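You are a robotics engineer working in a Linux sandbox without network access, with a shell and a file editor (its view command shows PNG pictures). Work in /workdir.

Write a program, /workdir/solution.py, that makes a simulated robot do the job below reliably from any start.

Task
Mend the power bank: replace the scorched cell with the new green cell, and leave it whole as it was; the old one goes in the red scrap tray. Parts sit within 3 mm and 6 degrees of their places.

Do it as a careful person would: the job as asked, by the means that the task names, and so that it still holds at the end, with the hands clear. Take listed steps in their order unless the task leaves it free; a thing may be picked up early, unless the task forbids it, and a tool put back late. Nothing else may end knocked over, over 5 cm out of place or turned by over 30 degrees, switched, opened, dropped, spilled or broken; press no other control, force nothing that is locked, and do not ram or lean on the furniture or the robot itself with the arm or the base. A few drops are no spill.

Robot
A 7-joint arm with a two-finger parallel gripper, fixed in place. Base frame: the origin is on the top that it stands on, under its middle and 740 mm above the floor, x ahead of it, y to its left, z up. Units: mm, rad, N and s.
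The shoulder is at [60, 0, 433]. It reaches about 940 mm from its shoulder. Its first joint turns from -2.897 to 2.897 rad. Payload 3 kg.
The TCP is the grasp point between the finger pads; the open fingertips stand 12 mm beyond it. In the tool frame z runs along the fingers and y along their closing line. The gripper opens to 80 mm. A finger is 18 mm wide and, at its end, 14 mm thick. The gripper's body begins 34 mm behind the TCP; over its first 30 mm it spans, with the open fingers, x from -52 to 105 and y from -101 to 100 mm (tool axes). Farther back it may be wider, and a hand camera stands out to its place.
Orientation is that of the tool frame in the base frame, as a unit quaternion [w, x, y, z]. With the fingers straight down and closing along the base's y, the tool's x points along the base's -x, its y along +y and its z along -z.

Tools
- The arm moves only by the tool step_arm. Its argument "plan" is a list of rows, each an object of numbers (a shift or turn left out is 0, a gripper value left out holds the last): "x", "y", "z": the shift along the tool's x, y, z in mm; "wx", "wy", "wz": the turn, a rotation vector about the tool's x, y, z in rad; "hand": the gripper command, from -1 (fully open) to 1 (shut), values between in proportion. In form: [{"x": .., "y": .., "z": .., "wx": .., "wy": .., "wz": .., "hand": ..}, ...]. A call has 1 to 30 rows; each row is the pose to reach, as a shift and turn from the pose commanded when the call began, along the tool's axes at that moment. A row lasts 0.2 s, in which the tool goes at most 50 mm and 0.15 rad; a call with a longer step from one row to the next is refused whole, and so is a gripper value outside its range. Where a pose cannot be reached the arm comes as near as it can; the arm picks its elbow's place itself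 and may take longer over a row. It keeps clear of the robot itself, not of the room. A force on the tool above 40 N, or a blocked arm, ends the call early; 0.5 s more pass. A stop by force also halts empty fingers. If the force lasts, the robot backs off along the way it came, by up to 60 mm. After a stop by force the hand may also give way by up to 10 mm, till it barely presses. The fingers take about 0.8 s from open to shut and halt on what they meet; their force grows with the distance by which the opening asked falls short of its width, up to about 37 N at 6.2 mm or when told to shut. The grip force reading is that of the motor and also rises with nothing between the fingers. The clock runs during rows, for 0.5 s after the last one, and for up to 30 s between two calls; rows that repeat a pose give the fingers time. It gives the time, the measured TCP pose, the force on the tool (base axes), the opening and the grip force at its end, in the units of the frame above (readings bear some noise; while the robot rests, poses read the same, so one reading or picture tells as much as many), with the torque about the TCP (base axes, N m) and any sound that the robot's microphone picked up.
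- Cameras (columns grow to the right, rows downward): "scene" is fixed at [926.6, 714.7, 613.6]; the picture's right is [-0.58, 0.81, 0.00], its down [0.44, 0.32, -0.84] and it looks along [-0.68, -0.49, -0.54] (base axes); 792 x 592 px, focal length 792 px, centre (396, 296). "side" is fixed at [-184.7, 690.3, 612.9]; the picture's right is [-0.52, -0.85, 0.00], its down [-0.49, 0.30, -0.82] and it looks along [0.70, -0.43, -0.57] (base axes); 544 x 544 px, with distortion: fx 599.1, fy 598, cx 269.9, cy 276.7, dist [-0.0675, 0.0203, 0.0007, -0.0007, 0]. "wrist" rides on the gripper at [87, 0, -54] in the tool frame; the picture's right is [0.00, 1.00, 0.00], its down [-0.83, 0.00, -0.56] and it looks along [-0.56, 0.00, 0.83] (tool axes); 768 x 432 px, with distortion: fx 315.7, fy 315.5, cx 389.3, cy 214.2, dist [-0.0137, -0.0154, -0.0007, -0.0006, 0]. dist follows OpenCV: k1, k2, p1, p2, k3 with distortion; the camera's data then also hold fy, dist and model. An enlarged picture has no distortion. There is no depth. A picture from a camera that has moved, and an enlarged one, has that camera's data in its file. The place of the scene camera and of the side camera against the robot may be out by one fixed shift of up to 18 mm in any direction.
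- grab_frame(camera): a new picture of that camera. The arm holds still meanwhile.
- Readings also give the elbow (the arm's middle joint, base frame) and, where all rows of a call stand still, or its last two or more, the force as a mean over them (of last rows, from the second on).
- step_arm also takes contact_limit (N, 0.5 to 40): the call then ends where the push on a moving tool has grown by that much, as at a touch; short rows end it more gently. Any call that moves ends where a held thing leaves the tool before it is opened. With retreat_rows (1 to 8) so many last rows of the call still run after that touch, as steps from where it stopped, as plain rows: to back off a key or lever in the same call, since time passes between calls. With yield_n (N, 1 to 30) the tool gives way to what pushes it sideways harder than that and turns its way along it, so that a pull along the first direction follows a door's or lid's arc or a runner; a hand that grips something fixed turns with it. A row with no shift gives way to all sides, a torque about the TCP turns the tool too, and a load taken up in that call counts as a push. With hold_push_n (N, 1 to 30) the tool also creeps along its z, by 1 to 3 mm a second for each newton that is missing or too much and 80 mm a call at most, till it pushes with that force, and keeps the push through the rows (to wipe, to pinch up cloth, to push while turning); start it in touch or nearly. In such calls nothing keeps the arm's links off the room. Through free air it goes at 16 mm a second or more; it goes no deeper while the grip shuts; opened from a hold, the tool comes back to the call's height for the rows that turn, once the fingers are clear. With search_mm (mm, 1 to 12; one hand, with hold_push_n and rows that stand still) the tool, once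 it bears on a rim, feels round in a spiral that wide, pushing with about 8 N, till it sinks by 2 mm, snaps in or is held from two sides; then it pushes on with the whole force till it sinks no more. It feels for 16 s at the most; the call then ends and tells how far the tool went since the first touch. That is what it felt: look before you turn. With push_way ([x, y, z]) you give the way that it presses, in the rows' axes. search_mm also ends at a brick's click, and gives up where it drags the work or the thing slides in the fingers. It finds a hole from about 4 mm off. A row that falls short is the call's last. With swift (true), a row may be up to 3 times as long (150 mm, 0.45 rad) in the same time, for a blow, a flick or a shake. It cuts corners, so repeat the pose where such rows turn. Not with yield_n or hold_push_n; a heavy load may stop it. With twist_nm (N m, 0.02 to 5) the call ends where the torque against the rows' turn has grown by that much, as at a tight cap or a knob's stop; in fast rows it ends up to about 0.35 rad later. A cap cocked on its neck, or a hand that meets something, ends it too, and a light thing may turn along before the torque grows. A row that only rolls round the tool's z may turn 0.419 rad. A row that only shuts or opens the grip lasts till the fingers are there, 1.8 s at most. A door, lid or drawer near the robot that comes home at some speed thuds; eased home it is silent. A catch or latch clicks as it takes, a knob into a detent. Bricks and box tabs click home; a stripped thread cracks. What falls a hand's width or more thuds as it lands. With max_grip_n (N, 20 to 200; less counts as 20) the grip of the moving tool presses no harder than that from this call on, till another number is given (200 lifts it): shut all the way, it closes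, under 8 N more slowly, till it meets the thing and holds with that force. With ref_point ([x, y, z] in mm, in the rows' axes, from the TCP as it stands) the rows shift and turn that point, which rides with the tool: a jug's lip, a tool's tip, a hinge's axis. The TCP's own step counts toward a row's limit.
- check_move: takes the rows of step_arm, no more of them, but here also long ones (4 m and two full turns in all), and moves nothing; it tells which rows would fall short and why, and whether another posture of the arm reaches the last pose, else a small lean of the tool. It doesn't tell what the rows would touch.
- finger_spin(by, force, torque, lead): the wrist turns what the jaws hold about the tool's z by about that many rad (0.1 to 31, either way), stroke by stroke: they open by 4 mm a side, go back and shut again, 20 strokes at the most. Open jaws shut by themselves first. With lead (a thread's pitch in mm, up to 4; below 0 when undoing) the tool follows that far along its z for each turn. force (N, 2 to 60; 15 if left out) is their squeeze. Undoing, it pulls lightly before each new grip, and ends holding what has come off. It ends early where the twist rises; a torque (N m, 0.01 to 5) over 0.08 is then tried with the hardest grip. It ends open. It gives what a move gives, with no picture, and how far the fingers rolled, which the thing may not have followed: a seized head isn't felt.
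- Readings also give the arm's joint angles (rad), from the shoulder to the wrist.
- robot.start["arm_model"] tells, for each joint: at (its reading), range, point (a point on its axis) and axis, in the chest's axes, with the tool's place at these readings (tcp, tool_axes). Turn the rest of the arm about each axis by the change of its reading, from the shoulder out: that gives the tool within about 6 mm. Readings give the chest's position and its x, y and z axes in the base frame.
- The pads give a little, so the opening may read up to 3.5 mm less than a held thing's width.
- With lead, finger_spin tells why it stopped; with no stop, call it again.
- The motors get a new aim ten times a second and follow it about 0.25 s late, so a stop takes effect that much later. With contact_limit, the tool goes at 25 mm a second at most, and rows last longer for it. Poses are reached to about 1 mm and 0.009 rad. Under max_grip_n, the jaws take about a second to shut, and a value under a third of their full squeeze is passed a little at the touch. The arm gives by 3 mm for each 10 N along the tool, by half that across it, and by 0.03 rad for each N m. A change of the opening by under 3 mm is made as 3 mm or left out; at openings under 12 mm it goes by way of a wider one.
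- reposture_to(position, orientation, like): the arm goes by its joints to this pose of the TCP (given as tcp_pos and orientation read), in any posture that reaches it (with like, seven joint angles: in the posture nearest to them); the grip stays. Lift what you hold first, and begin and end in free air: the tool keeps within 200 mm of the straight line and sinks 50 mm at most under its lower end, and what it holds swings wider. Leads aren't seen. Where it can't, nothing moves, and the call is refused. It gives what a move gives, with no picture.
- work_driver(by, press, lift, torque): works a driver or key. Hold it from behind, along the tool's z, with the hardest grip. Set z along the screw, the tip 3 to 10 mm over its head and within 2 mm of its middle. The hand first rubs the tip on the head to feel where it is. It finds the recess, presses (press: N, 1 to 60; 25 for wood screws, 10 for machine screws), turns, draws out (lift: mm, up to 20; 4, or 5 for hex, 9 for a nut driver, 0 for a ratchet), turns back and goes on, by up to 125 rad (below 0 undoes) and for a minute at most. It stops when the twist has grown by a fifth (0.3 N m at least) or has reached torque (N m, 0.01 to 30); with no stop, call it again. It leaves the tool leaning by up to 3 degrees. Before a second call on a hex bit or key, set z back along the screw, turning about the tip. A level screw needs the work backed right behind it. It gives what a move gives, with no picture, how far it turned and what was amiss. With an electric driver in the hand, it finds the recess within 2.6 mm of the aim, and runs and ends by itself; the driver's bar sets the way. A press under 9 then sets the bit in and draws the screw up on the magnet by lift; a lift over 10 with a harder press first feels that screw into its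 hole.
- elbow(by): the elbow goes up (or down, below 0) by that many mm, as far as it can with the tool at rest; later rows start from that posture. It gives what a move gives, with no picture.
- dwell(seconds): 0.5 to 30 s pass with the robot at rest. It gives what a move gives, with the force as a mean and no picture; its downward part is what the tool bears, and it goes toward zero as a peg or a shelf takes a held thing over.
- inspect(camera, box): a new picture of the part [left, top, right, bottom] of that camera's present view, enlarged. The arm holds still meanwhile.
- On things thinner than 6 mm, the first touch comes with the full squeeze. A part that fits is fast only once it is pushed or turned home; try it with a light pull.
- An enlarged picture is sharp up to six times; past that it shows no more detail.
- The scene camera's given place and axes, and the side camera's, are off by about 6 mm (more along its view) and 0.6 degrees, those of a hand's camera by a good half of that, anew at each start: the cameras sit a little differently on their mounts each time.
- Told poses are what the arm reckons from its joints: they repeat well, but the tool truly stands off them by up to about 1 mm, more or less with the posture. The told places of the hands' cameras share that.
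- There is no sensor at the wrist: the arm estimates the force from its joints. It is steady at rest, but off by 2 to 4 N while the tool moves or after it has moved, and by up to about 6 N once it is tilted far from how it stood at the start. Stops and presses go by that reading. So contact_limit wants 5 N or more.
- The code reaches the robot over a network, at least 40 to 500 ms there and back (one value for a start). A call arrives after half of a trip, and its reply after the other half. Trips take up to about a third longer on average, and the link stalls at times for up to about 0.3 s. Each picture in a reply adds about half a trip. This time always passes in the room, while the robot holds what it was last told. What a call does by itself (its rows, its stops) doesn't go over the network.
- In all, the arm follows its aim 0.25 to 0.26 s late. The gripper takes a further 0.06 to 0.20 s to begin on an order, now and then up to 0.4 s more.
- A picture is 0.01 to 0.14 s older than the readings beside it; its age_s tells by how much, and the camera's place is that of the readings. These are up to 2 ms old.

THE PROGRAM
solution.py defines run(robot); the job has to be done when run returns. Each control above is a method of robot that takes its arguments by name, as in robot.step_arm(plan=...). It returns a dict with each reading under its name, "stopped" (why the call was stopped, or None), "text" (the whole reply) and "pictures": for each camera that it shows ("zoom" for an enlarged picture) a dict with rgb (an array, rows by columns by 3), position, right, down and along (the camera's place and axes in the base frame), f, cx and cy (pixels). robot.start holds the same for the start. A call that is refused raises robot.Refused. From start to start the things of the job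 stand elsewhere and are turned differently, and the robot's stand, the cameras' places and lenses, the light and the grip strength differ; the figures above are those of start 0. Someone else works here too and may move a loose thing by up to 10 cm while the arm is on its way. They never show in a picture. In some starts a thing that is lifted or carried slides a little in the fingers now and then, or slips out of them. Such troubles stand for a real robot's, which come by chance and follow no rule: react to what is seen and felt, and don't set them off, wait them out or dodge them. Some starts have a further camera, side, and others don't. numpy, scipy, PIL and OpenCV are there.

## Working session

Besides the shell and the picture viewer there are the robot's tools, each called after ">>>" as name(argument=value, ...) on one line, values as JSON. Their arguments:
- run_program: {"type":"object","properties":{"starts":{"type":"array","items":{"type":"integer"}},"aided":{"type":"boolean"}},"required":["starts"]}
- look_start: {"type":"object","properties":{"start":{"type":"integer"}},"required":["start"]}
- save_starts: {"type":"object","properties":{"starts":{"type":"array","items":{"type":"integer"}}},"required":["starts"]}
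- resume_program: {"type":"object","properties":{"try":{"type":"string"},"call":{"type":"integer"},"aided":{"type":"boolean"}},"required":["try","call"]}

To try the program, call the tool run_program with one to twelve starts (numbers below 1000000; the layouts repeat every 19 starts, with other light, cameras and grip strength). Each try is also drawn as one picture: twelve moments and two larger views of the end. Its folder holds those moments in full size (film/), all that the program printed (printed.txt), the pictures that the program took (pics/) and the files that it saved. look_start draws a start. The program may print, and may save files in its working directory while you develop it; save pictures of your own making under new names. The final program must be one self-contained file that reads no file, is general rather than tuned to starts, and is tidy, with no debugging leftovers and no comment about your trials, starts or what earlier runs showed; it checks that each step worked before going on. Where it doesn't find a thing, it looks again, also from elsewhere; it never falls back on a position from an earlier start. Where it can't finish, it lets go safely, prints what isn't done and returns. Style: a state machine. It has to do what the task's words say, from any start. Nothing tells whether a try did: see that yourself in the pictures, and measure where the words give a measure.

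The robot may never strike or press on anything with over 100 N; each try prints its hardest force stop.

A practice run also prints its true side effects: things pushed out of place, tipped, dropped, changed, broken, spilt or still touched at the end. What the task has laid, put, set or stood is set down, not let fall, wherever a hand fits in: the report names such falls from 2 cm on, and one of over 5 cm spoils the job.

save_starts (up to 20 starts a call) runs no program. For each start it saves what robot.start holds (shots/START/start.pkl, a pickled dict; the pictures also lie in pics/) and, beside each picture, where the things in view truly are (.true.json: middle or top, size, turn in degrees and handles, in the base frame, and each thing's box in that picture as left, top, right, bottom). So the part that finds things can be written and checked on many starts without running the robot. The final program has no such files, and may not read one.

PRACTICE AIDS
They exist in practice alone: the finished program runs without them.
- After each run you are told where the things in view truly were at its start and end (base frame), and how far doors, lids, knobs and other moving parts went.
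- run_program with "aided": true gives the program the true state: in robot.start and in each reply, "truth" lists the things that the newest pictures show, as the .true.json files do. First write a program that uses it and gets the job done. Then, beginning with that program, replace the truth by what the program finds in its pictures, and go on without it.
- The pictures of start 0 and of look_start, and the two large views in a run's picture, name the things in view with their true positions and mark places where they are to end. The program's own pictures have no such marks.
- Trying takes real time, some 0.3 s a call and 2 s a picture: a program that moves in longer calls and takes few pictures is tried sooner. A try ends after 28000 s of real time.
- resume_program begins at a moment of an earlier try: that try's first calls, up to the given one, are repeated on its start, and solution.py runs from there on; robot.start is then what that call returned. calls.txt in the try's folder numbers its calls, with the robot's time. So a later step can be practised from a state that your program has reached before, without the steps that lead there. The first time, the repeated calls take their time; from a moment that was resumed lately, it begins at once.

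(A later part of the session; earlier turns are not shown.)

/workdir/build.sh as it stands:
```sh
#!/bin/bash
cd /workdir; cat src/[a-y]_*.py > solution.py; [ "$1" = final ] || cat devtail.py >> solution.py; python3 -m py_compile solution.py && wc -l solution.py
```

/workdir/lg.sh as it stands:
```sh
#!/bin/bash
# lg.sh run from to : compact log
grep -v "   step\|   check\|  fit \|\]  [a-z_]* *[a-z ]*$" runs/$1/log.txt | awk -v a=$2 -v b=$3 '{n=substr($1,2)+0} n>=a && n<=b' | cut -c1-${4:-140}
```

>>> run_program(starts=[33,40,43,47,49], aided=true)

```text
start 33: the program ran to its end; ended at 257 s after 238 calls; force stops 0; side effects: none; picture: runs/054_start33/film.png
truly, at the start (base frame, mm): green cell middle [244.0, 615.0, 15.0], turned 120.0 degrees; power bank lid middle [230.0, 375.0, 49.0], turned 90.0 degrees; red scrap tray top [315.0, 560.0, 10.0], turned 90.0 degrees; clamped power bank middle [230.0, 375.0, 29.0], turned 90.0 degrees
truly, at the end (base frame, mm): green cell middle [245.0, 359.0, 45.0], turned 90.0 degrees; power bank lid middle [230.0, 375.0, 49.0], turned 90.0 degrees; scorched cell middle [313.0, 560.0, 19.0], turned 90.0 degrees; red scrap tray top [315.0, 560.0, 10.0], turned 90.0 degrees; clamped power bank middle [230.0, 375.0, 29.0], turned 90.0 degrees; blue job board middle [215.0, 375.0, 9.0], turned 90.0 degrees; scrap tray middle [315.0, 560.0, 19.0], turned 90.0 degrees; power bank leaflet middle [-64.0, 483.0, 133.0], turned 93.0 degrees
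While putting the lid back: the lid has to be gripped anew.
The power bank is mended and the scorched cell is in the scrap tray.

start 40: the program ran to its end; ended at 319 s after 318 calls; force stops 0; side effects: none; picture: runs/054_start40/film.png
truly, at the start (base frame, mm): green cell middle [214.0, 267.0, 15.0], turned -85.0 degrees; power bank lid middle [425.0, 280.0, 49.0], turned -180.0 degrees; red scrap tray top [240.0, 365.0, 10.0], turned -180.0 degrees; power bank leaflet middle [401.0, -27.0, 133.0], turned 172.0 degrees; clamped power bank middle [425.0, 280.0, 29.0], turned -180.0 degrees; blue job board middle [425.0, 265.0, 9.0], turned -180.0 degrees
truly, at the end (base frame, mm): green cell middle [441.0, 296.0, 45.0], turned -180.0 degrees; power bank lid middle [425.0, 280.0, 49.0], turned -180.0 degrees; scorched cell middle [239.0, 366.0, 19.0], turned -180.0 degrees; red scrap tray top [240.0, 365.0, 10.0], turned 180.0 degrees; clamped power bank middle [425.0, 280.0, 29.0], turned -180.0 degrees; blue job board middle [425.0, 265.0, 9.0], turned 180.0 degrees; scrap tray middle [240.0, 365.0, 19.0], turned 180.0 degrees; power bank leaflet middle [401.0, -27.0, 133.0], turned 172.0 degrees
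While putting in the new cell: the new cell has to be gripped anew.
While putting the lid back: the lid has to be gripped anew.
The power bank is mended and the scorched cell is in the scrap tray.

start 43: the program ran to its end; ended at 258 s after 241 calls; force stops 0; side effects: none; picture: runs/054_start43/film.png
truly, at the start (base frame, mm): green cell middle [241.0, 280.0, 15.0], turned 134.0 degrees; power bank lid middle [475.0, 280.0, 49.0], turned -180.0 degrees; red scrap tray top [290.0, 365.0, 10.0], turned -180.0 degrees; power bank leaflet middle [585.0, -38.0, 133.0], turned 172.0 degrees; tissue box middle [1005.0, -250.0, 85.0], turned -172.0 degrees
truly, at the end (base frame, mm): green cell middle [491.0, 296.0, 45.0], turned 180.0 degrees; power bank lid middle [475.0, 280.0, 49.0], turned -180.0 degrees; scorched cell middle [288.0, 363.0, 19.0], turned -180.0 degrees; red scrap tray top [290.0, 365.0, 10.0], turned 180.0 degrees; clamped power bank middle [475.0, 280.0, 29.0], turned -180.0 degrees; blue job board middle [475.0, 265.0, 9.0], turned -180.0 degrees; scrap tray middle [290.0, 365.0, 19.0], turned 180.0 degrees; power bank leaflet middle [585.0, -38.0, 133.0], turned 172.0 degrees
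While putting the lid back: the lid has to be gripped anew.
The power bank is mended and the scorched cell is in the scrap tray.

start 47: the program ran to its end; ended at 279 s after 258 calls; force stops 0; side effects: none; picture: runs/054_start47/film.png
truly, at the start (base frame, mm): green cell middle [373.0, 320.0, 15.0], turned -88.0 degrees; power bank lid middle [475.0, 280.0, 49.0], turned -180.0 degrees; red scrap tray top [240.0, 288.0, 10.0], turned -87.0 degrees; scrap tray middle [240.0, 288.0, 19.0], turned -87.0 degrees
truly, at the end (base frame, mm): green cell middle [491.0, 295.0, 45.0], turned -180.0 degrees; power bank lid middle [475.0, 280.0, 49.0], turned 180.0 degrees; scorched cell middle [243.0, 275.0, 19.0], turned -87.0 degrees; red scrap tray top [240.0, 288.0, 10.0], turned -87.0 degrees; clamped power bank middle [475.0, 280.0, 29.0], turned 180.0 degrees; blue job board middle [475.0, 265.0, 9.0], turned -180.0 degrees; scrap tray middle [240.0, 288.0, 19.0], turned -87.0 degrees; power bank leaflet middle [446.0, -37.0, 133.0], turned -172.0 degrees
While putting in the new cell: the new cell has to be gripped anew.
While putting the lid back: the lid is not where it was expected.
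The power bank is mended and the scorched cell is in the scrap tray.

start 49: the program ran to its end; ended at 260 s after 238 calls; force stops 0; side effects: none; picture: runs/054_start49/film.png
truly, at the start (base frame, mm): green cell middle [242.0, 267.0, 15.0], turned -51.0 degrees; power bank lid middle [475.0, 280.0, 49.0], turned -180.0 degrees; red scrap tray top [290.0, 365.0, 10.0], turned -180.0 degrees; power bank leaflet middle [441.0, -34.0, 133.0], turned 178.0 degrees; blue job board middle [475.0, 265.0, 9.0], turned -180.0 degrees; clamped power bank middle [475.0, 280.0, 29.0], turned -180.0 degrees
truly, at the end (base frame, mm): green cell middle [491.0, 296.0, 45.0], turned 180.0 degrees; power bank lid middle [475.0, 280.0, 49.0], turned 180.0 degrees; scorched cell middle [288.0, 363.0, 19.0], turned -180.0 degrees; red scrap tray top [290.0, 365.0, 10.0], turned -180.0 degrees; clamped power bank middle [475.0, 280.0, 29.0], turned 180.0 degrees; blue job board middle [475.0, 265.0, 9.0], turned 180.0 degrees; scrap tray middle [290.0, 365.0, 19.0], turned -180.0 degrees; power bank leaflet middle [441.0, -34.0, 133.0], turned 178.0 degrees
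While putting the lid back: the lid has to be gripped anew.
The power bank is mended and the scorched cell is in the scrap tray.
```

```bash
cd /workdir; ./build.sh; tail -3 solution.py
```

```text
1842 solution.py
    try: j.run()
    except Exception: L(traceback.format_exc()); print(traceback.format_exc()[-600:])
    pickle.dump((_fits, _screens), open("fits.pkl", "wb"))
```

>>> run_program(starts=[4000,4001,4002,4003,4004,4005,4006,4007,4008,4009,4010,4011])

```text
start 4000: the program ran to its end; ended at 352 s after 228 calls; force stops 0; side effects: none; picture: runs/055_start4000/film.png
truly, at the start (base frame, mm): green cell middle [247.0, 254.0, 15.0], turned 16.0 degrees; power bank lid middle [475.0, 280.0, 49.0], turned -180.0 degrees; red scrap tray top [290.0, 365.0, 10.0], turned -180.0 degrees; power bank leaflet middle [539.0, -22.0, 133.0], turned -175.0 degrees; clamped power bank middle [475.0, 280.0, 29.0], turned -180.0 degrees; blue job board middle [475.0, 265.0, 9.0], turned -180.0 degrees
truly, at the end (base frame, mm): green cell middle [491.0, 296.0, 45.0], turned 180.0 degrees; power bank lid middle [475.0, 280.0, 49.0], turned 180.0 degrees; scorched cell middle [290.0, 368.0, 19.0], turned 180.0 degrees; red scrap tray top [290.0, 365.0, 10.0], turned 180.0 degrees; clamped power bank middle [475.0, 280.0, 29.0], turned 180.0 degrees; blue job board middle [475.0, 265.0, 9.0], turned 180.0 degrees; scrap tray middle [290.0, 365.0, 19.0], turned 180.0 degrees; power bank leaflet middle [539.0, -22.0, 133.0], turned -175.0 degrees
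The power bank is mended and the scorched cell is in the scrap tray.

start 4001: the program ran to its end; ended at 267 s after 223 calls; force stops 0; side effects: none; picture: runs/055_start4001/film.png
truly, at the start (base frame, mm): green cell middle [242.0, 267.0, 15.0], turned -51.0 degrees; power bank lid middle [475.0, 280.0, 49.0], turned -180.0 degrees; red scrap tray top [290.0, 365.0, 10.0], turned -180.0 degrees; power bank leaflet middle [441.0, -34.0, 133.0], turned 178.0 degrees; clamped power bank middle [475.0, 280.0, 29.0], turned -180.0 degrees; blue job board middle [475.0, 265.0, 9.0], turned -180.0 degrees
truly, at the end (base frame, mm): green cell middle [491.0, 296.0, 45.0], turned -180.0 degrees; power bank lid middle [475.0, 280.0, 49.0], turned -180.0 degrees; scorched cell middle [288.0, 367.0, 19.0], turned 180.0 degrees; red scrap tray top [290.0, 365.0, 10.0], turned -180.0 degrees; clamped power bank middle [475.0, 280.0, 29.0], turned -180.0 degrees; blue job board middle [475.0, 265.0, 9.0], turned -180.0 degrees; scrap tray middle [290.0, 365.0, 19.0], turned -180.0 degrees; power bank leaflet middle [441.0, -34.0, 133.0], turned 178.0 degrees
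The power bank is mended and the scorched cell is in the scrap tray.

start 4002: the program ran to its end; ended at 363 s after 346 calls; force stops 0; side effects: none; picture: runs/055_start4002/film.png
truly, at the start (base frame, mm): green cell middle [187.0, 266.0, 15.0], turned -28.0 degrees; power bank lid middle [425.0, 280.0, 49.0], turned -180.0 degrees; red scrap tray top [240.0, 365.0, 10.0], turned -180.0 degrees; scrap tray middle [240.0, 365.0, 19.0], turned -180.0 degrees; clamped power bank middle [425.0, 280.0, 29.0], turned -180.0 degrees; blue job board middle [425.0, 265.0, 9.0], turned -180.0 degrees
truly, at the end (base frame, mm): green cell middle [441.0, 295.0, 45.0], turned -180.0 degrees; power bank lid middle [425.0, 280.0, 49.0], turned -180.0 degrees; scorched cell middle [240.0, 365.0, 19.0], turned 180.0 degrees; red scrap tray top [240.0, 365.0, 10.0], turned -180.0 degrees; clamped power bank middle [425.0, 280.0, 29.0], turned -180.0 degrees; blue job board middle [425.0, 265.0, 9.0], turned -180.0 degrees; scrap tray middle [240.0, 365.0, 19.0], turned -180.0 degrees; power bank leaflet middle [505.0, -23.0, 133.0], turned 175.0 degrees
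While putting in the new cell: the new cell has to be gripped anew.
The power bank is mended and the scorched cell is in the scrap tray.

start 4003: the program ran to its end; ended at 239 s after 224 calls; force stops 0; side effects: none; picture: runs/055_start4003/film.png
truly, at the start (base frame, mm): green cell middle [259.0, 257.0, 15.0], turned -98.0 degrees; power bank lid middle [475.0, 280.0, 49.0], turned -180.0 degrees; red scrap tray top [290.0, 365.0, 10.0], turned -180.0 degrees; power bank leaflet middle [488.0, -27.0, 133.0], turned 174.0 degrees; clamped power bank middle [475.0, 280.0, 29.0], turned -180.0 degrees; blue job board middle [475.0, 265.0, 9.0], turned -180.0 degrees; scrap tray middle [290.0, 365.0, 19.0], turned -180.0 degrees
truly, at the end (base frame, mm): green cell middle [491.0, 295.0, 45.0], turned 180.0 degrees; power bank lid middle [475.0, 280.0, 49.0], turned -180.0 degrees; scorched cell middle [290.0, 362.0, 19.0], turned 180.0 degrees; red scrap tray top [290.0, 365.0, 10.0], turned -180.0 degrees; clamped power bank middle [475.0, 280.0, 29.0], turned 180.0 degrees; blue job board middle [475.0, 265.0, 9.0], turned -180.0 degrees; scrap tray middle [290.0, 365.0, 19.0], turned -180.0 degrees; power bank leaflet middle [488.0, -27.0, 133.0], turned 174.0 degrees
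The power bank is mended and the scorched cell is in the scrap tray.

start 4004: the program ran to its end; ended at 257 s after 220 calls; force stops 0; side effects: none; picture: runs/055_start4004/film.png
truly, at the start (base frame, mm): green cell middle [244.0, 615.0, 15.0], turned 120.0 degrees; power bank lid middle [230.0, 375.0, 49.0], turned 90.0 degrees; red scrap tray top [315.0, 560.0, 10.0], turned 90.0 degrees; clamped power bank middle [230.0, 375.0, 29.0], turned 90.0 degrees; blue job board middle [215.0, 375.0, 9.0], turned 90.0 degrees; scrap tray middle [315.0, 560.0, 19.0], turned 90.0 degrees
truly, at the end (base frame, mm): green cell middle [246.0, 359.0, 45.0], turned 90.0 degrees; power bank lid middle [230.0, 375.0, 49.0], turned 90.0 degrees; scorched cell middle [316.0, 560.0, 19.0], turned 90.0 degrees; red scrap tray top [315.0, 560.0, 10.0], turned 90.0 degrees; clamped power bank middle [230.0, 375.0, 29.0], turned 90.0 degrees; blue job board middle [215.0, 375.0, 9.0], turned 90.0 degrees; scrap tray middle [315.0, 560.0, 19.0], turned 90.0 degrees; power bank leaflet middle [-64.0, 483.0, 133.0], turned 93.0 degrees
The power bank is mended and the scorched cell is in the scrap tray.

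start 4005: the program ran to its end; ended at 226 s after 216 calls; force stops 0; side effects: none; picture: runs/055_start4005/film.png
truly, at the start (base frame, mm): green cell middle [250.0, 243.0, 17.0], turned -25.0 degrees; power bank lid middle [475.0, 280.0, 49.0], turned -180.0 degrees; red scrap tray top [290.0, 365.0, 10.0], turned -180.0 degrees; clamped power bank middle [475.0, 280.0, 29.0], turned -180.0 degrees; blue job board middle [475.0, 265.0, 9.0], turned -180.0 degrees; scrap tray middle [290.0, 365.0, 19.0], turned -180.0 degrees; power bank leaflet middle [378.0, -24.0, 133.0], turned 174.0 degrees
truly, at the end (base frame, mm): green cell middle [491.0, 295.0, 45.0], turned -180.0 degrees; power bank lid middle [475.0, 280.0, 49.0], turned -180.0 degrees; scorched cell middle [289.0, 362.0, 19.0], turned -180.0 degrees; red scrap tray top [290.0, 365.0, 10.0], turned 180.0 degrees; clamped power bank middle [475.0, 280.0, 29.0], turned -180.0 degrees; blue job board middle [475.0, 265.0, 9.0], turned -180.0 degrees; scrap tray middle [290.0, 365.0, 19.0], turned 180.0 degrees; power bank leaflet middle [378.0, -24.0, 133.0], turned 174.0 degrees
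The power bank is mended and the scorched cell is in the scrap tray.

start 4006: the program ran to its end; ended at 247 s after 225 calls; force stops 0; side effects: none; picture: runs/055_start4006/film.png
truly, at the start (base frame, mm): green cell middle [262.0, -6.0, 15.0], turned -122.0 degrees; power bank lid middle [463.0, -138.0, 49.0], turned 135.0 degrees; red scrap tray top [392.0, 53.0, 10.0], turned 135.0 degrees; clamped power bank middle [463.0, -138.0, 29.0], turned 135.0 degrees; blue job board middle [453.0, -148.0, 9.0], turned 135.0 degrees; scrap tray middle [392.0, 53.0, 19.0], turned 135.0 degrees; power bank leaflet middle [232.0, -331.0, 133.0], turned 136.0 degrees
truly, at the end (base frame, mm): green cell middle [485.0, -139.0, 45.0], turned 135.0 degrees; power bank lid middle [463.0, -138.0, 49.0], turned 135.0 degrees; scorched cell middle [391.0, 50.0, 19.0], turned 135.0 degrees; red scrap tray top [392.0, 53.0, 10.0], turned 135.0 degrees; clamped power bank middle [463.0, -138.0, 29.0], turned 135.0 degrees; blue job board middle [453.0, -149.0, 9.0], turned 135.0 degrees; scrap tray middle [392.0, 53.0, 19.0], turned 135.0 degrees; power bank leaflet middle [232.0, -331.0, 133.0], turned 136.0 degrees
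The power bank is mended and the scorched cell is in the scrap tray.

start 4007: the program ran to its end; ended at 245 s after 232 calls; force stops 0; side effects: none; picture: runs/055_start4007/film.png
truly, at the start (base frame, mm): green cell middle [203.0, 274.0, 15.0], turned -27.0 degrees; power bank lid middle [425.0, 280.0, 49.0], turned -180.0 degrees; red scrap tray top [240.0, 365.0, 10.0], turned -180.0 degrees; scrap tray middle [240.0, 365.0, 19.0], turned -180.0 degrees; clamped power bank middle [425.0, 280.0, 29.0], turned -180.0 degrees; blue job board middle [425.0, 265.0, 9.0], turned -180.0 degrees; power bank leaflet middle [421.0, -36.0, 133.0], turned -177.0 degrees
truly, at the end (base frame, mm): green cell middle [441.0, 295.0, 45.0], turned -180.0 degrees; power bank lid middle [425.0, 280.0, 49.0], turned -180.0 degrees; scorched cell middle [239.0, 365.0, 19.0], turned -180.0 degrees; red scrap tray top [240.0, 365.0, 10.0], turned -180.0 degrees; clamped power bank middle [425.0, 280.0, 29.0], turned 180.0 degrees; blue job board middle [425.0, 265.0, 9.0], turned 180.0 degrees; scrap tray middle [240.0, 365.0, 19.0], turned -180.0 degrees; power bank leaflet middle [421.0, -36.0, 133.0], turned -177.0 degrees
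While putting the lid back: the lid is not where it was expected.
The power bank is mended and the scorched cell is in the scrap tray.

start 4008: the program ran to its end; ended at 221 s after 220 calls; force stops 0; side effects: none; picture: runs/055_start4008/film.png
truly, at the start (base frame, mm): green cell middle [479.0, 391.0, 15.0], turned -71.0 degrees; power bank lid middle [475.0, 280.0, 49.0], turned -180.0 degrees; red scrap tray top [290.0, 365.0, 10.0], turned -180.0 degrees; clamped power bank middle [475.0, 280.0, 29.0], turned -180.0 degrees; blue job board middle [475.0, 265.0, 9.0], turned -180.0 degrees; scrap tray middle [290.0, 365.0, 19.0], turned -180.0 degrees; power bank leaflet middle [407.0, -38.0, 133.0], turned 178.0 degrees
truly, at the end (base frame, mm): green cell middle [491.0, 295.0, 45.0], turned -180.0 degrees; power bank lid middle [475.0, 280.0, 49.0], turned -180.0 degrees; scorched cell middle [289.0, 362.0, 19.0], turned -180.0 degrees; red scrap tray top [290.0, 365.0, 10.0], turned -180.0 degrees; clamped power bank middle [475.0, 280.0, 29.0], turned -180.0 degrees; blue job board middle [475.0, 265.0, 9.0], turned 180.0 degrees; scrap tray middle [290.0, 365.0, 19.0], turned -180.0 degrees; power bank leaflet middle [407.0, -38.0, 133.0], turned 178.0 degrees
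The power bank is mended and the scorched cell is in the scrap tray.

start 4009: the program ran to its end; ended at 253 s after 211 calls; force stops 0; side effects: none; picture: runs/055_start4009/film.png
truly, at the start (base frame, mm): green cell middle [235.0, 282.0, 15.0], turned 173.0 degrees; power bank lid middle [475.0, 280.0, 49.0], turned -180.0 degrees; red scrap tray top [290.0, 365.0, 10.0], turned -180.0 degrees; clamped power bank middle [475.0, 280.0, 29.0], turned -180.0 degrees; blue job board middle [475.0, 265.0, 9.0], turned -180.0 degrees; scrap tray middle [290.0, 365.0, 19.0], turned -180.0 degrees; power bank leaflet middle [397.0, -27.0, 133.0], turned 171.0 degrees
truly, at the end (base frame, mm): green cell middle [491.0, 295.0, 45.0], turned 180.0 degrees; power bank lid middle [475.0, 280.0, 49.0], turned 180.0 degrees; scorched cell middle [289.0, 364.0, 19.0], turned 180.0 degrees; red scrap tray top [290.0, 365.0, 10.0], turned 180.0 degrees; clamped power bank middle [475.0, 280.0, 29.0], turned 180.0 degrees; blue job board middle [475.0, 265.0, 9.0], turned -180.0 degrees; scrap tray middle [290.0, 365.0, 19.0], turned 180.0 degrees; power bank leaflet middle [397.0, -27.0, 133.0], turned 171.0 degrees
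The power bank is mended and the scorched cell is in the scrap tray.

start 4010: the program ran to its end; ended at 339 s after 245 calls; force stops 0; side effects: none; picture: runs/055_start4010/film.png
truly, at the start (base frame, mm): green cell middle [293.0, -49.0, 15.0], turned -162.0 degrees; power bank lid middle [499.0, -173.0, 49.0], turned 135.0 degrees; red scrap tray top [428.0, 18.0, 10.0], turned 135.0 degrees; power bank leaflet middle [329.0, -427.0, 133.0], turned 129.0 degrees; clamped power bank middle [499.0, -173.0, 29.0], turned 135.0 degrees; blue job board middle [488.0, -184.0, 9.0], turned 135.0 degrees
truly, at the end (base frame, mm): green cell middle [521.0, -174.0, 45.0], turned 135.0 degrees; power bank lid middle [499.0, -173.0, 49.0], turned 135.0 degrees; scorched cell middle [426.0, 16.0, 19.0], turned 135.0 degrees; red scrap tray top [428.0, 18.0, 10.0], turned 135.0 degrees; clamped power bank middle [499.0, -173.0, 29.0], turned 135.0 degrees; blue job board middle [488.0, -184.0, 9.0], turned 135.0 degrees; scrap tray middle [428.0, 18.0, 19.0], turned 135.0 degrees; power bank leaflet middle [329.0, -427.0, 133.0], turned 129.0 degrees
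While putting in the new cell: the new cell has left the fingers.
The power bank is mended and the scorched cell is in the scrap tray.

start 4011: the program ran to its end; ended at 249 s after 220 calls; force stops 0; side effects: none; picture: runs/055_start4011/film.png
truly, at the start (base frame, mm): green cell middle [214.0, 267.0, 15.0], turned -85.0 degrees; power bank lid middle [425.0, 280.0, 49.0], turned -180.0 degrees; red scrap tray top [240.0, 365.0, 10.0], turned -180.0 degrees; scrap tray middle [240.0, 365.0, 19.0], turned -180.0 degrees; clamped power bank middle [425.0, 280.0, 29.0], turned -180.0 degrees; blue job board middle [425.0, 265.0, 9.0], turned -180.0 degrees
truly, at the end (base frame, mm): green cell middle [441.0, 296.0, 45.0], turned -180.0 degrees; power bank lid middle [425.0, 280.0, 49.0], turned -180.0 degrees; scorched cell middle [240.0, 362.0, 19.0], turned -180.0 degrees; red scrap tray top [240.0, 365.0, 10.0], turned 180.0 degrees; clamped power bank middle [425.0, 280.0, 29.0], turned -180.0 degrees; blue job board middle [425.0, 265.0, 9.0], turned 180.0 degrees; scrap tray middle [240.0, 365.0, 19.0], turned 180.0 degrees; power bank leaflet middle [401.0, -27.0, 133.0], turned 172.0 degrees
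The power bank is mended and the scorched cell is in the scrap tray.
```

```bash
cd /workdir; ./lg.sh 055_start4010 100 190 130 | grep -v "hold \[" | head -30; cat src/c_vision.py
```

```text
[104]   offset [0.   1.08 0.04] side 15.55
[107]   carry -> True [-184.94, 85.36, 19.2, 0.0, 0.0, 0.04]
[114] SCRAP_OLD_CELL
[117]   found scrap tray [-184.44, 84.95, 6.0, 0.0, 0.0, 0.06]
[117]   tray_is_filled -> True
[117] INSERT_NEW_CELL
[124]   found new cell [-232.63, -57.71, 15.22, 0.0, 0.0, 62.59]
[126]   grip [ 0.   -1.98  9.31  0.    3.12  0.33] [17.   24.    1.02]
[138] SETBACK the new cell has left the fingers
[138] INSERT_NEW_CELL
[145]   found new cell [-167.63, -33.56, 19.56, 0.22, 6.89, 33.13]
[147]   grip [ 0.    1.98  9.31 -0.    3.12 -0.33] [17.   24.    1.02]
[160]   carry -> True [16.0, 15.55, 44.4, -22.0, 0.0, 0.0]
[166] INSERT_NEW_CELL
[169]   found new cell [16.55, 14.72, 44.4, 0.0, 0.0, -0.01]
[172]   cells_match -> True
[172] FIT_STRAP
[175]   found strap [0.35, 71.34, 21.7, 0.0, 0.0, 90.61]
[177]   grip [0.   0.   3.6  0.   3.14 0.  ] [47. 60.  0.]
[190]   carry -> True [30.38, 0.03, 60.21, 0.28, 0.76, 0.27]


# --------------------------------------------------------------------- vision

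MAT_COLOUR = np.array([69.0, 92.0, 122.0])      # in neutral light


class Eye:
    """What has been learnt about a camera: its misplacement and colour cast."""

    def __init__(self):
        self.error = Pose()
        self.gain = np.ones(3)


class Picture:
    """One picture, taken as that of a pinhole camera."""

    def __init__(self, data, eye, screens=()):
        self.eye = eye
        self.screens = screens      # solids in the way, each with its pose
        self.raw = cv2.GaussianBlur(data["rgb"].astype(np.float32), (0, 0), 0.8)
        self.size = np.array(self.raw.shape[1::-1])
        self.focal = float(data["f"])
        self.centre = np.array([data["cx"], data["cy"]], float)
        u, _, vt = np.linalg.svd(np.c_[data["right"], data["down"], data["along"]])
        self.told = Pose(data["position"], u @ vt)
        self.develop()

    def develop(self):
        gain = self.eye.gain.astype(np.float32)
        self.rgb = np.minimum(self.raw * gain, 255 * gain.min())
        self.maps = {}

    def balance(self):
        """Learn the camera's colour cast, taking the bluest patches for the board."""
        patches = cv2.resize(self.raw, None, fx=1 / 8, fy=1 / 8, interpolation=cv2.INTER_AREA)
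        blueness = (patches[..., 2] - patches[..., 0]) / (patches.sum(2) + 40)
        mat = np.median(patches[blueness >= np.percentile(blueness, 92)], 0)
        self.eye.gain = MAT_COLOUR / np.maximum(mat, 10)
        self.develop()
        return self

    @property
    def camera(self):
        return self.told @ self.eye.error

    def project(self, points, camera=None):
        local = (camera or self.camera).inverse @ points
        return self.centre + self.focal * local[..., :2] / np.maximum(local[..., 2:], 1)

    def colour(self, name):
        """A map that is near 1 on the named colour and near 0 off it."""
        if name.startswith("not "):
            return 1 - self.colour(name[4:])
        if name not in self.maps:
            total = self.rgb.sum(2) + 40
            r, g, b = (self.rgb[..., k] / total for k in range(3))
            self.maps[name] = np.clip(COLOURS[name](r, g, b, total), 0, 1).astype(np.float32)
        return self.maps[name]

    def colour_at(self, name, points):
        return self.sample(self.colour(name), self.project(points))

    def sample(self, image, pixels):
        pixels = np.atleast_2d(pixels).astype(np.float32)
        grid = pixels if pixels.ndim == 3 else pixels[None]
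        values = cv2.remap(image, grid[..., 0], grid[..., 1], cv2.INTER_LINEAR,
                           borderMode=cv2.BORDER_REPLICATE)
        return values if pixels.ndim == 3 else values[0]

    def shows(self, points, own=()):
        """Which points are in the picture, and not behind the hand or its load."""
        pixels = self.project(points)
        seen = ((pixels >= 2) & (pixels < self.size - 3)).all(-1)
        for solid, pose in self.screens:
            if solid not in own:
                back = pose.inverse
                seen &= ~solid.hides(back @ self.camera.p, back @ points)
        return seen


COLOURS = {
    "blue": lambda r, g, b, total: (b - r) / 0.2,
    "green": lambda r, g, b, total: (g - np.maximum(r, b)) / 0.16,
    "red": lambda r, g, b, total: (r - g - np.maximum(g - b, 0)) / 0.25,
    "orange": lambda r, g, b, total: np.minimum(r - g, 1.5 * (g - b)) / 0.2,
    "brown": lambda r, g, b, total: np.min([r - b, 3 * (g - b), 0.7 - 3.3 * (r - g)], 0) / 0.2,
    "white": lambda r, g, b, total: np.log(total / 150) / 1.7 * np.clip(
        1.3 - 6 * np.maximum(np.abs(r - b), np.abs(g - (r + b) / 2)), 0, 1),
}


def outline(picture, shape, pose, spacing=1.5):
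    """Visible points of a shape's outline: (solid, own points, pixel normals)."""
    eye = pose.inverse @ picture.camera.p
    for solid in shape:
        if solid.colour is None:
            continue
        pixels = picture.project(pose @ solid.points).astype(np.float32)
        order = cv2.convexHull(pixels, returnPoints=False)[:, 0]
        order = np.r_[order, order[0]]
        polygon = solid.points[order]
        along = np.r_[0, np.cumsum(np.linalg.norm(np.diff(polygon, axis=0), axis=1) + 1e-6)]
        marks = np.arange(spacing / 2, along[-1], spacing)
        points = np.stack([np.interp(marks, along, polygon[:, k]) for k in range(3)], 1)
        sides = np.diff(pixels[order], axis=0)[np.searchsorted(along, marks) - 1]
        normals = unit(sides[:, ::-1] * [1, -1] + 1e-9)
        seen = picture.shows(pose @ points, shape)
        backed = np.zeros(len(points), bool)
        for other in shape:
            if other is not solid:
                seen &= ~other.hides(eye, points)
                if solid.faint or other.colour == solid.colour:
                    backed |= other.hides(eye, 2 * points - eye)
        seen &= backed == solid.faint
        if seen.any():
            yield solid, points[seen], normals[seen]


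Edges = namedtuple("Edges", "picture points pixels normals scale found")
Fit = namedtuple("Fit", "pose support")


def find_edges(picture, shape, pose, reach):
    """Look across the outline, `reach` to each side, for where the colour ends."""
    for solid, points, normals in outline(picture, shape, pose):
        world = pose @ points
        scale = picture.focal / (picture.camera.inverse @ world)[:, 2]
        rows = np.arange(len(points))

        def profiles(image, middles, steps):
            return picture.sample(image, middles[:, None] + steps[:, None] * normals[:, None])

        count = np.ceil(reach * scale.mean()) + 1
        steps = np.arange(-count - 2, count + 3)
        values = profiles(picture.colour(solid.colour), picture.project(world), steps)
        drop = (values[:, :-4] + values[:, 1:-3] - values[:, 3:-1] - values[:, 4:]) / 2
        best = np.argmax(drop * (1 - 0.5 * (steps[2:-2] / count) ** 2), 1)
        found = drop[rows, best] > 0.1
        pixels = picture.project(world) + steps[best + 2, None] * normals

        # A colour map spreads into dark surroundings; the plain picture doesn't.
        rgb = profiles(picture.rgb, pixels, np.arange(-4.0, 5.0))
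        profile = np.einsum("nsc,nc->ns", rgb, rgb[:, :2].sum(1) - rgb[:, -2:].sum(1))
        slope = profile[:, :-2] - profile[:, 2:]
        best = 1 + np.argmax(slope[:, 1:-1], 1)
        a, b, c = (slope[rows, best + k] for k in (-1, 0, 1))
        shift = best - 3 + np.clip((a - c) / np.minimum(2 * (a - 2 * b + c), -1e-6), -1, 1)
        pixels += shift[:, None] * normals
        found &= ((pixels > 2) & (pixels < picture.size - 3)).all(1)
        yield Edges(picture, points, pixels, normals, scale, found)


def edge_errors(edges, pose):
    """How far each edge that was found lies off the outline."""
    return np.concatenate([np.zeros(0)] + [
        (((e.picture.project(pose @ e.points) - e.pixels) * e.normals).sum(1) / e.scale)[e.found]
        for e in edges])


def fit_shape(pictures, shape, guess, freedom, reach=6.0):
    """Fit a shape's outline to pictures.

    `freedom` tells how far the pose may be off the guess along and about its
    own axes; six more numbers do the same for the camera's error, which is then
    fitted along with it. The support is the share of the outline that is borne
    out, in the picture where that is least.
    """
    free = np.flatnonzero(freedom)
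    spread = np.array(freedom, float)[free]
    eye = pictures[0].eye
    error = eye.error

    def moved(v):
        change = np.zeros(12)
        change[free] = v * spread
        eye.error = error @ Pose.of(change[6:])
        return guess @ Pose.of(change[:6])

    v = np.zeros(len(free))
    for width in reach * np.array([1, 1, 0.6, 0.35, 0.2, 0, 0]):
        width = max(width, 1.0)
        edges = [e for p in pictures for e in find_edges(p, shape, moved(v), width)]
        for _ in range(3):
            errors = edge_errors(edges, moved(v))
            slopes = np.stack([edge_errors(edges, moved(v + 1e-3 * d)) - errors
                               for d in np.eye(len(v))], 1) / 1e-3
            weights = 1 / (errors ** 2 + (width / 4) ** 2) / (1 + (errors / width * 2) ** 4) / 4
            v -= np.linalg.solve(slopes.T @ (slopes * weights[:, None]) + np.eye(len(v)),
                                 slopes.T @ (errors * weights) + v)
    return Fit(moved(v), min(support(p, shape, moved(v)) for p in pictures))


def support(picture, shape, pose):
    """The share of the outline along which the picture has the right edge."""
    edges = list(find_edges(picture, shape, pose, 1.5))
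    total = sum(len(e.points) for e in edges)
    if total < 20:
        return 0.0
    slack = 0.45 + 1 / edges[0].scale.mean()
    return float((np.abs(edge_errors(edges, pose)) < slack).sum() / total)


def has_colours(picture, shape, pose):
    """Whether each piece of the shape shows its colour well inside its outline."""
    for solid in shape:
        if solid.colour and not solid.faint:
            points = pose @ (0.6 * solid.points + 0.4 * solid.points.mean(0))
            if np.percentile(picture.colour_at(solid.colour, points), 75) < 0.4:
                return False
    return True


class Plan:
    """Pictures redrawn as seen from straight above, for things at one level."""

    def __init__(self, pictures, frame, half_size, level, pitch):
        self.frame, self.pitch = frame, pitch
        xs, ys = np.meshgrid(*(np.arange(-half, half, pitch) for half in half_size))
        self.points = frame.at_height(level) @ np.dstack([xs, ys, 0 * xs])
        self.sources = [(picture, picture.project(self.points),
                         picture.shows(self.points.reshape(-1, 3)).reshape(xs.shape))
                        for picture in pictures]

    def colour(self, name):
        return np.mean([picture.sample(picture.colour(name), pixels) * seen
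                        for picture, pixels, seen in self.sources], 0)

    def stamp(self, points, radius):
        """The footprint of level points, as a mask round the origin."""
        mask = np.zeros((2 * radius + 1, 2 * radius + 1), np.uint8)
        hull = cv2.convexHull(np.round((points[:, :2] / self.pitch + radius) * 8).astype(np.int32))
        return cv2.fillConvexPoly(mask, hull, 1, shift=3).astype(np.float32)

    def spot(self, shape, allowed, count=4):
        """Likely level poses of a shape as (score, pose), the best first."""
        solids = [solid for solid in shape if solid.colour and not solid.faint]
        rim = max(2, int(round(8 / self.pitch)))
        extent = max(np.hypot(*solid.points[:, :2].T).max() for solid in solids)
        radius = int(extent / self.pitch) + rim + 1
        maps = {solid.colour: self.colour(solid.colour) for solid in solids}
        disc = cv2.getStructuringElement(cv2.MORPH_ELLIPSE, (2 * rim + 1, 2 * rim + 1))
        yaws = np.arange(0, np.pi * len(maps), np.pi / 18)
        scores = []
        for yaw in yaws:
            score = 0
            for name, image in maps.items():
                body = np.max([self.stamp(turn(z=yaw) @ solid.points, radius)
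                               for solid in solids if solid.colour == name], 0)
                border = cv2.dilate(body, disc) - body
                weight = 1 if name == solids[0].colour else 0.25
                score += weight * cv2.filter2D(image, -1, body / body.sum() - border / border.sum(),
                                               borderType=cv2.BORDER_CONSTANT)
            scores.append(score)
        best, which = np.max(scores, 0) * allowed, np.argmax(scores, 0)
        found = []
        for _ in range(count):
            peak = np.unravel_index(np.argmax(best), best.shape)
            if best[peak] < 0.25:
                break
            pose = flat(*self.points[peak], self.frame.yaw + yaws[which[peak]])
            found.append((float(best[peak]), pose))
            best[np.linalg.norm(self.points - self.points[peak], axis=2) < 0.45 * extent] = 0
        return found


def spot_closed_bank(picture):
    """Rough poses of white lids that have the blue board all round them."""
    plan = Plan([picture], flat(300, 0, 0), (650, 850), LID_HOME.p[2] - 8, 4.0)
    blue = (plan.colour("blue") > 0.4).astype(np.float32)
    surround = np.zeros((71, 71), np.float32)
    cv2.circle(surround, (35, 35), 29, 1.0, 10)
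    allowed = cv2.filter2D(blue, -1, surround / surround.sum()) > 0.45
    return [pose.at_height(LID_HOME.p[2]) for _, pose in plan.spot(LID, allowed)]


def darkness(picture, points, percentile):
    """By what share the darkest of the points are darker than most."""
    grey = picture.sample(picture.raw, picture.project(points)).sum(1) + 1
    return 1 - np.percentile(grey, percentile) / np.median(grey)


def has_strap_face(picture, pose):
    """Whether the strap shows a plain top, or a hole in its socket, as it should in this pose."""
    facing = pose.R[:, 2] @ unit(picture.camera.p - pose.p)
    if facing > 0.5:
        return darkness(picture, pose @ box_points((-5, -12, 0), (5, 12, 0), 1), 1) < 0.55
    socket = pose @ box_points((-4, -4, -15.7), (4, 4, -15.7), 0.7)
    return facing > -0.7 or darkness(picture, socket, 3) > 0.35


def has_lid_face(picture, pose):
    """Whether the lid shows a plain top, or a bright rim round its hollow, as it should."""
    facing = pose.R[:, 2] @ unit(picture.camera.p - pose.p)
    z = 0 if facing > 0 else -LID_DEPTH
    lines = [[[x, side * y, z] for y in np.arange(21.5, 31, 0.5)]
             for x in range(-45, 46, 5) for side in (1, -1)]
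    grey = picture.sample(picture.raw, picture.project(pose @ lines)).sum(2) + 1
    hollow = np.median(grey[:, :9].min(1) / grey[:, 9:].max(1)) < 0.87
    return abs(facing) < 0.5 or hollow == (facing < 0)


def face_lid(picture, pose):
    """The lid's pose turned so that its print lies toward +x, or None if unclear."""
    patch = box_points((13, -14, 0), (30, 14, 0), 0.7)
    ink = [darkness(picture, pose @ way @ patch, 6) for way in (Pose(), HALF_TURN)]
    if max(ink) < 0.03 + 1.5 * min(ink):
        return None
    return pose if ink[0] > ink[1] else pose @ HALF_TURN
```

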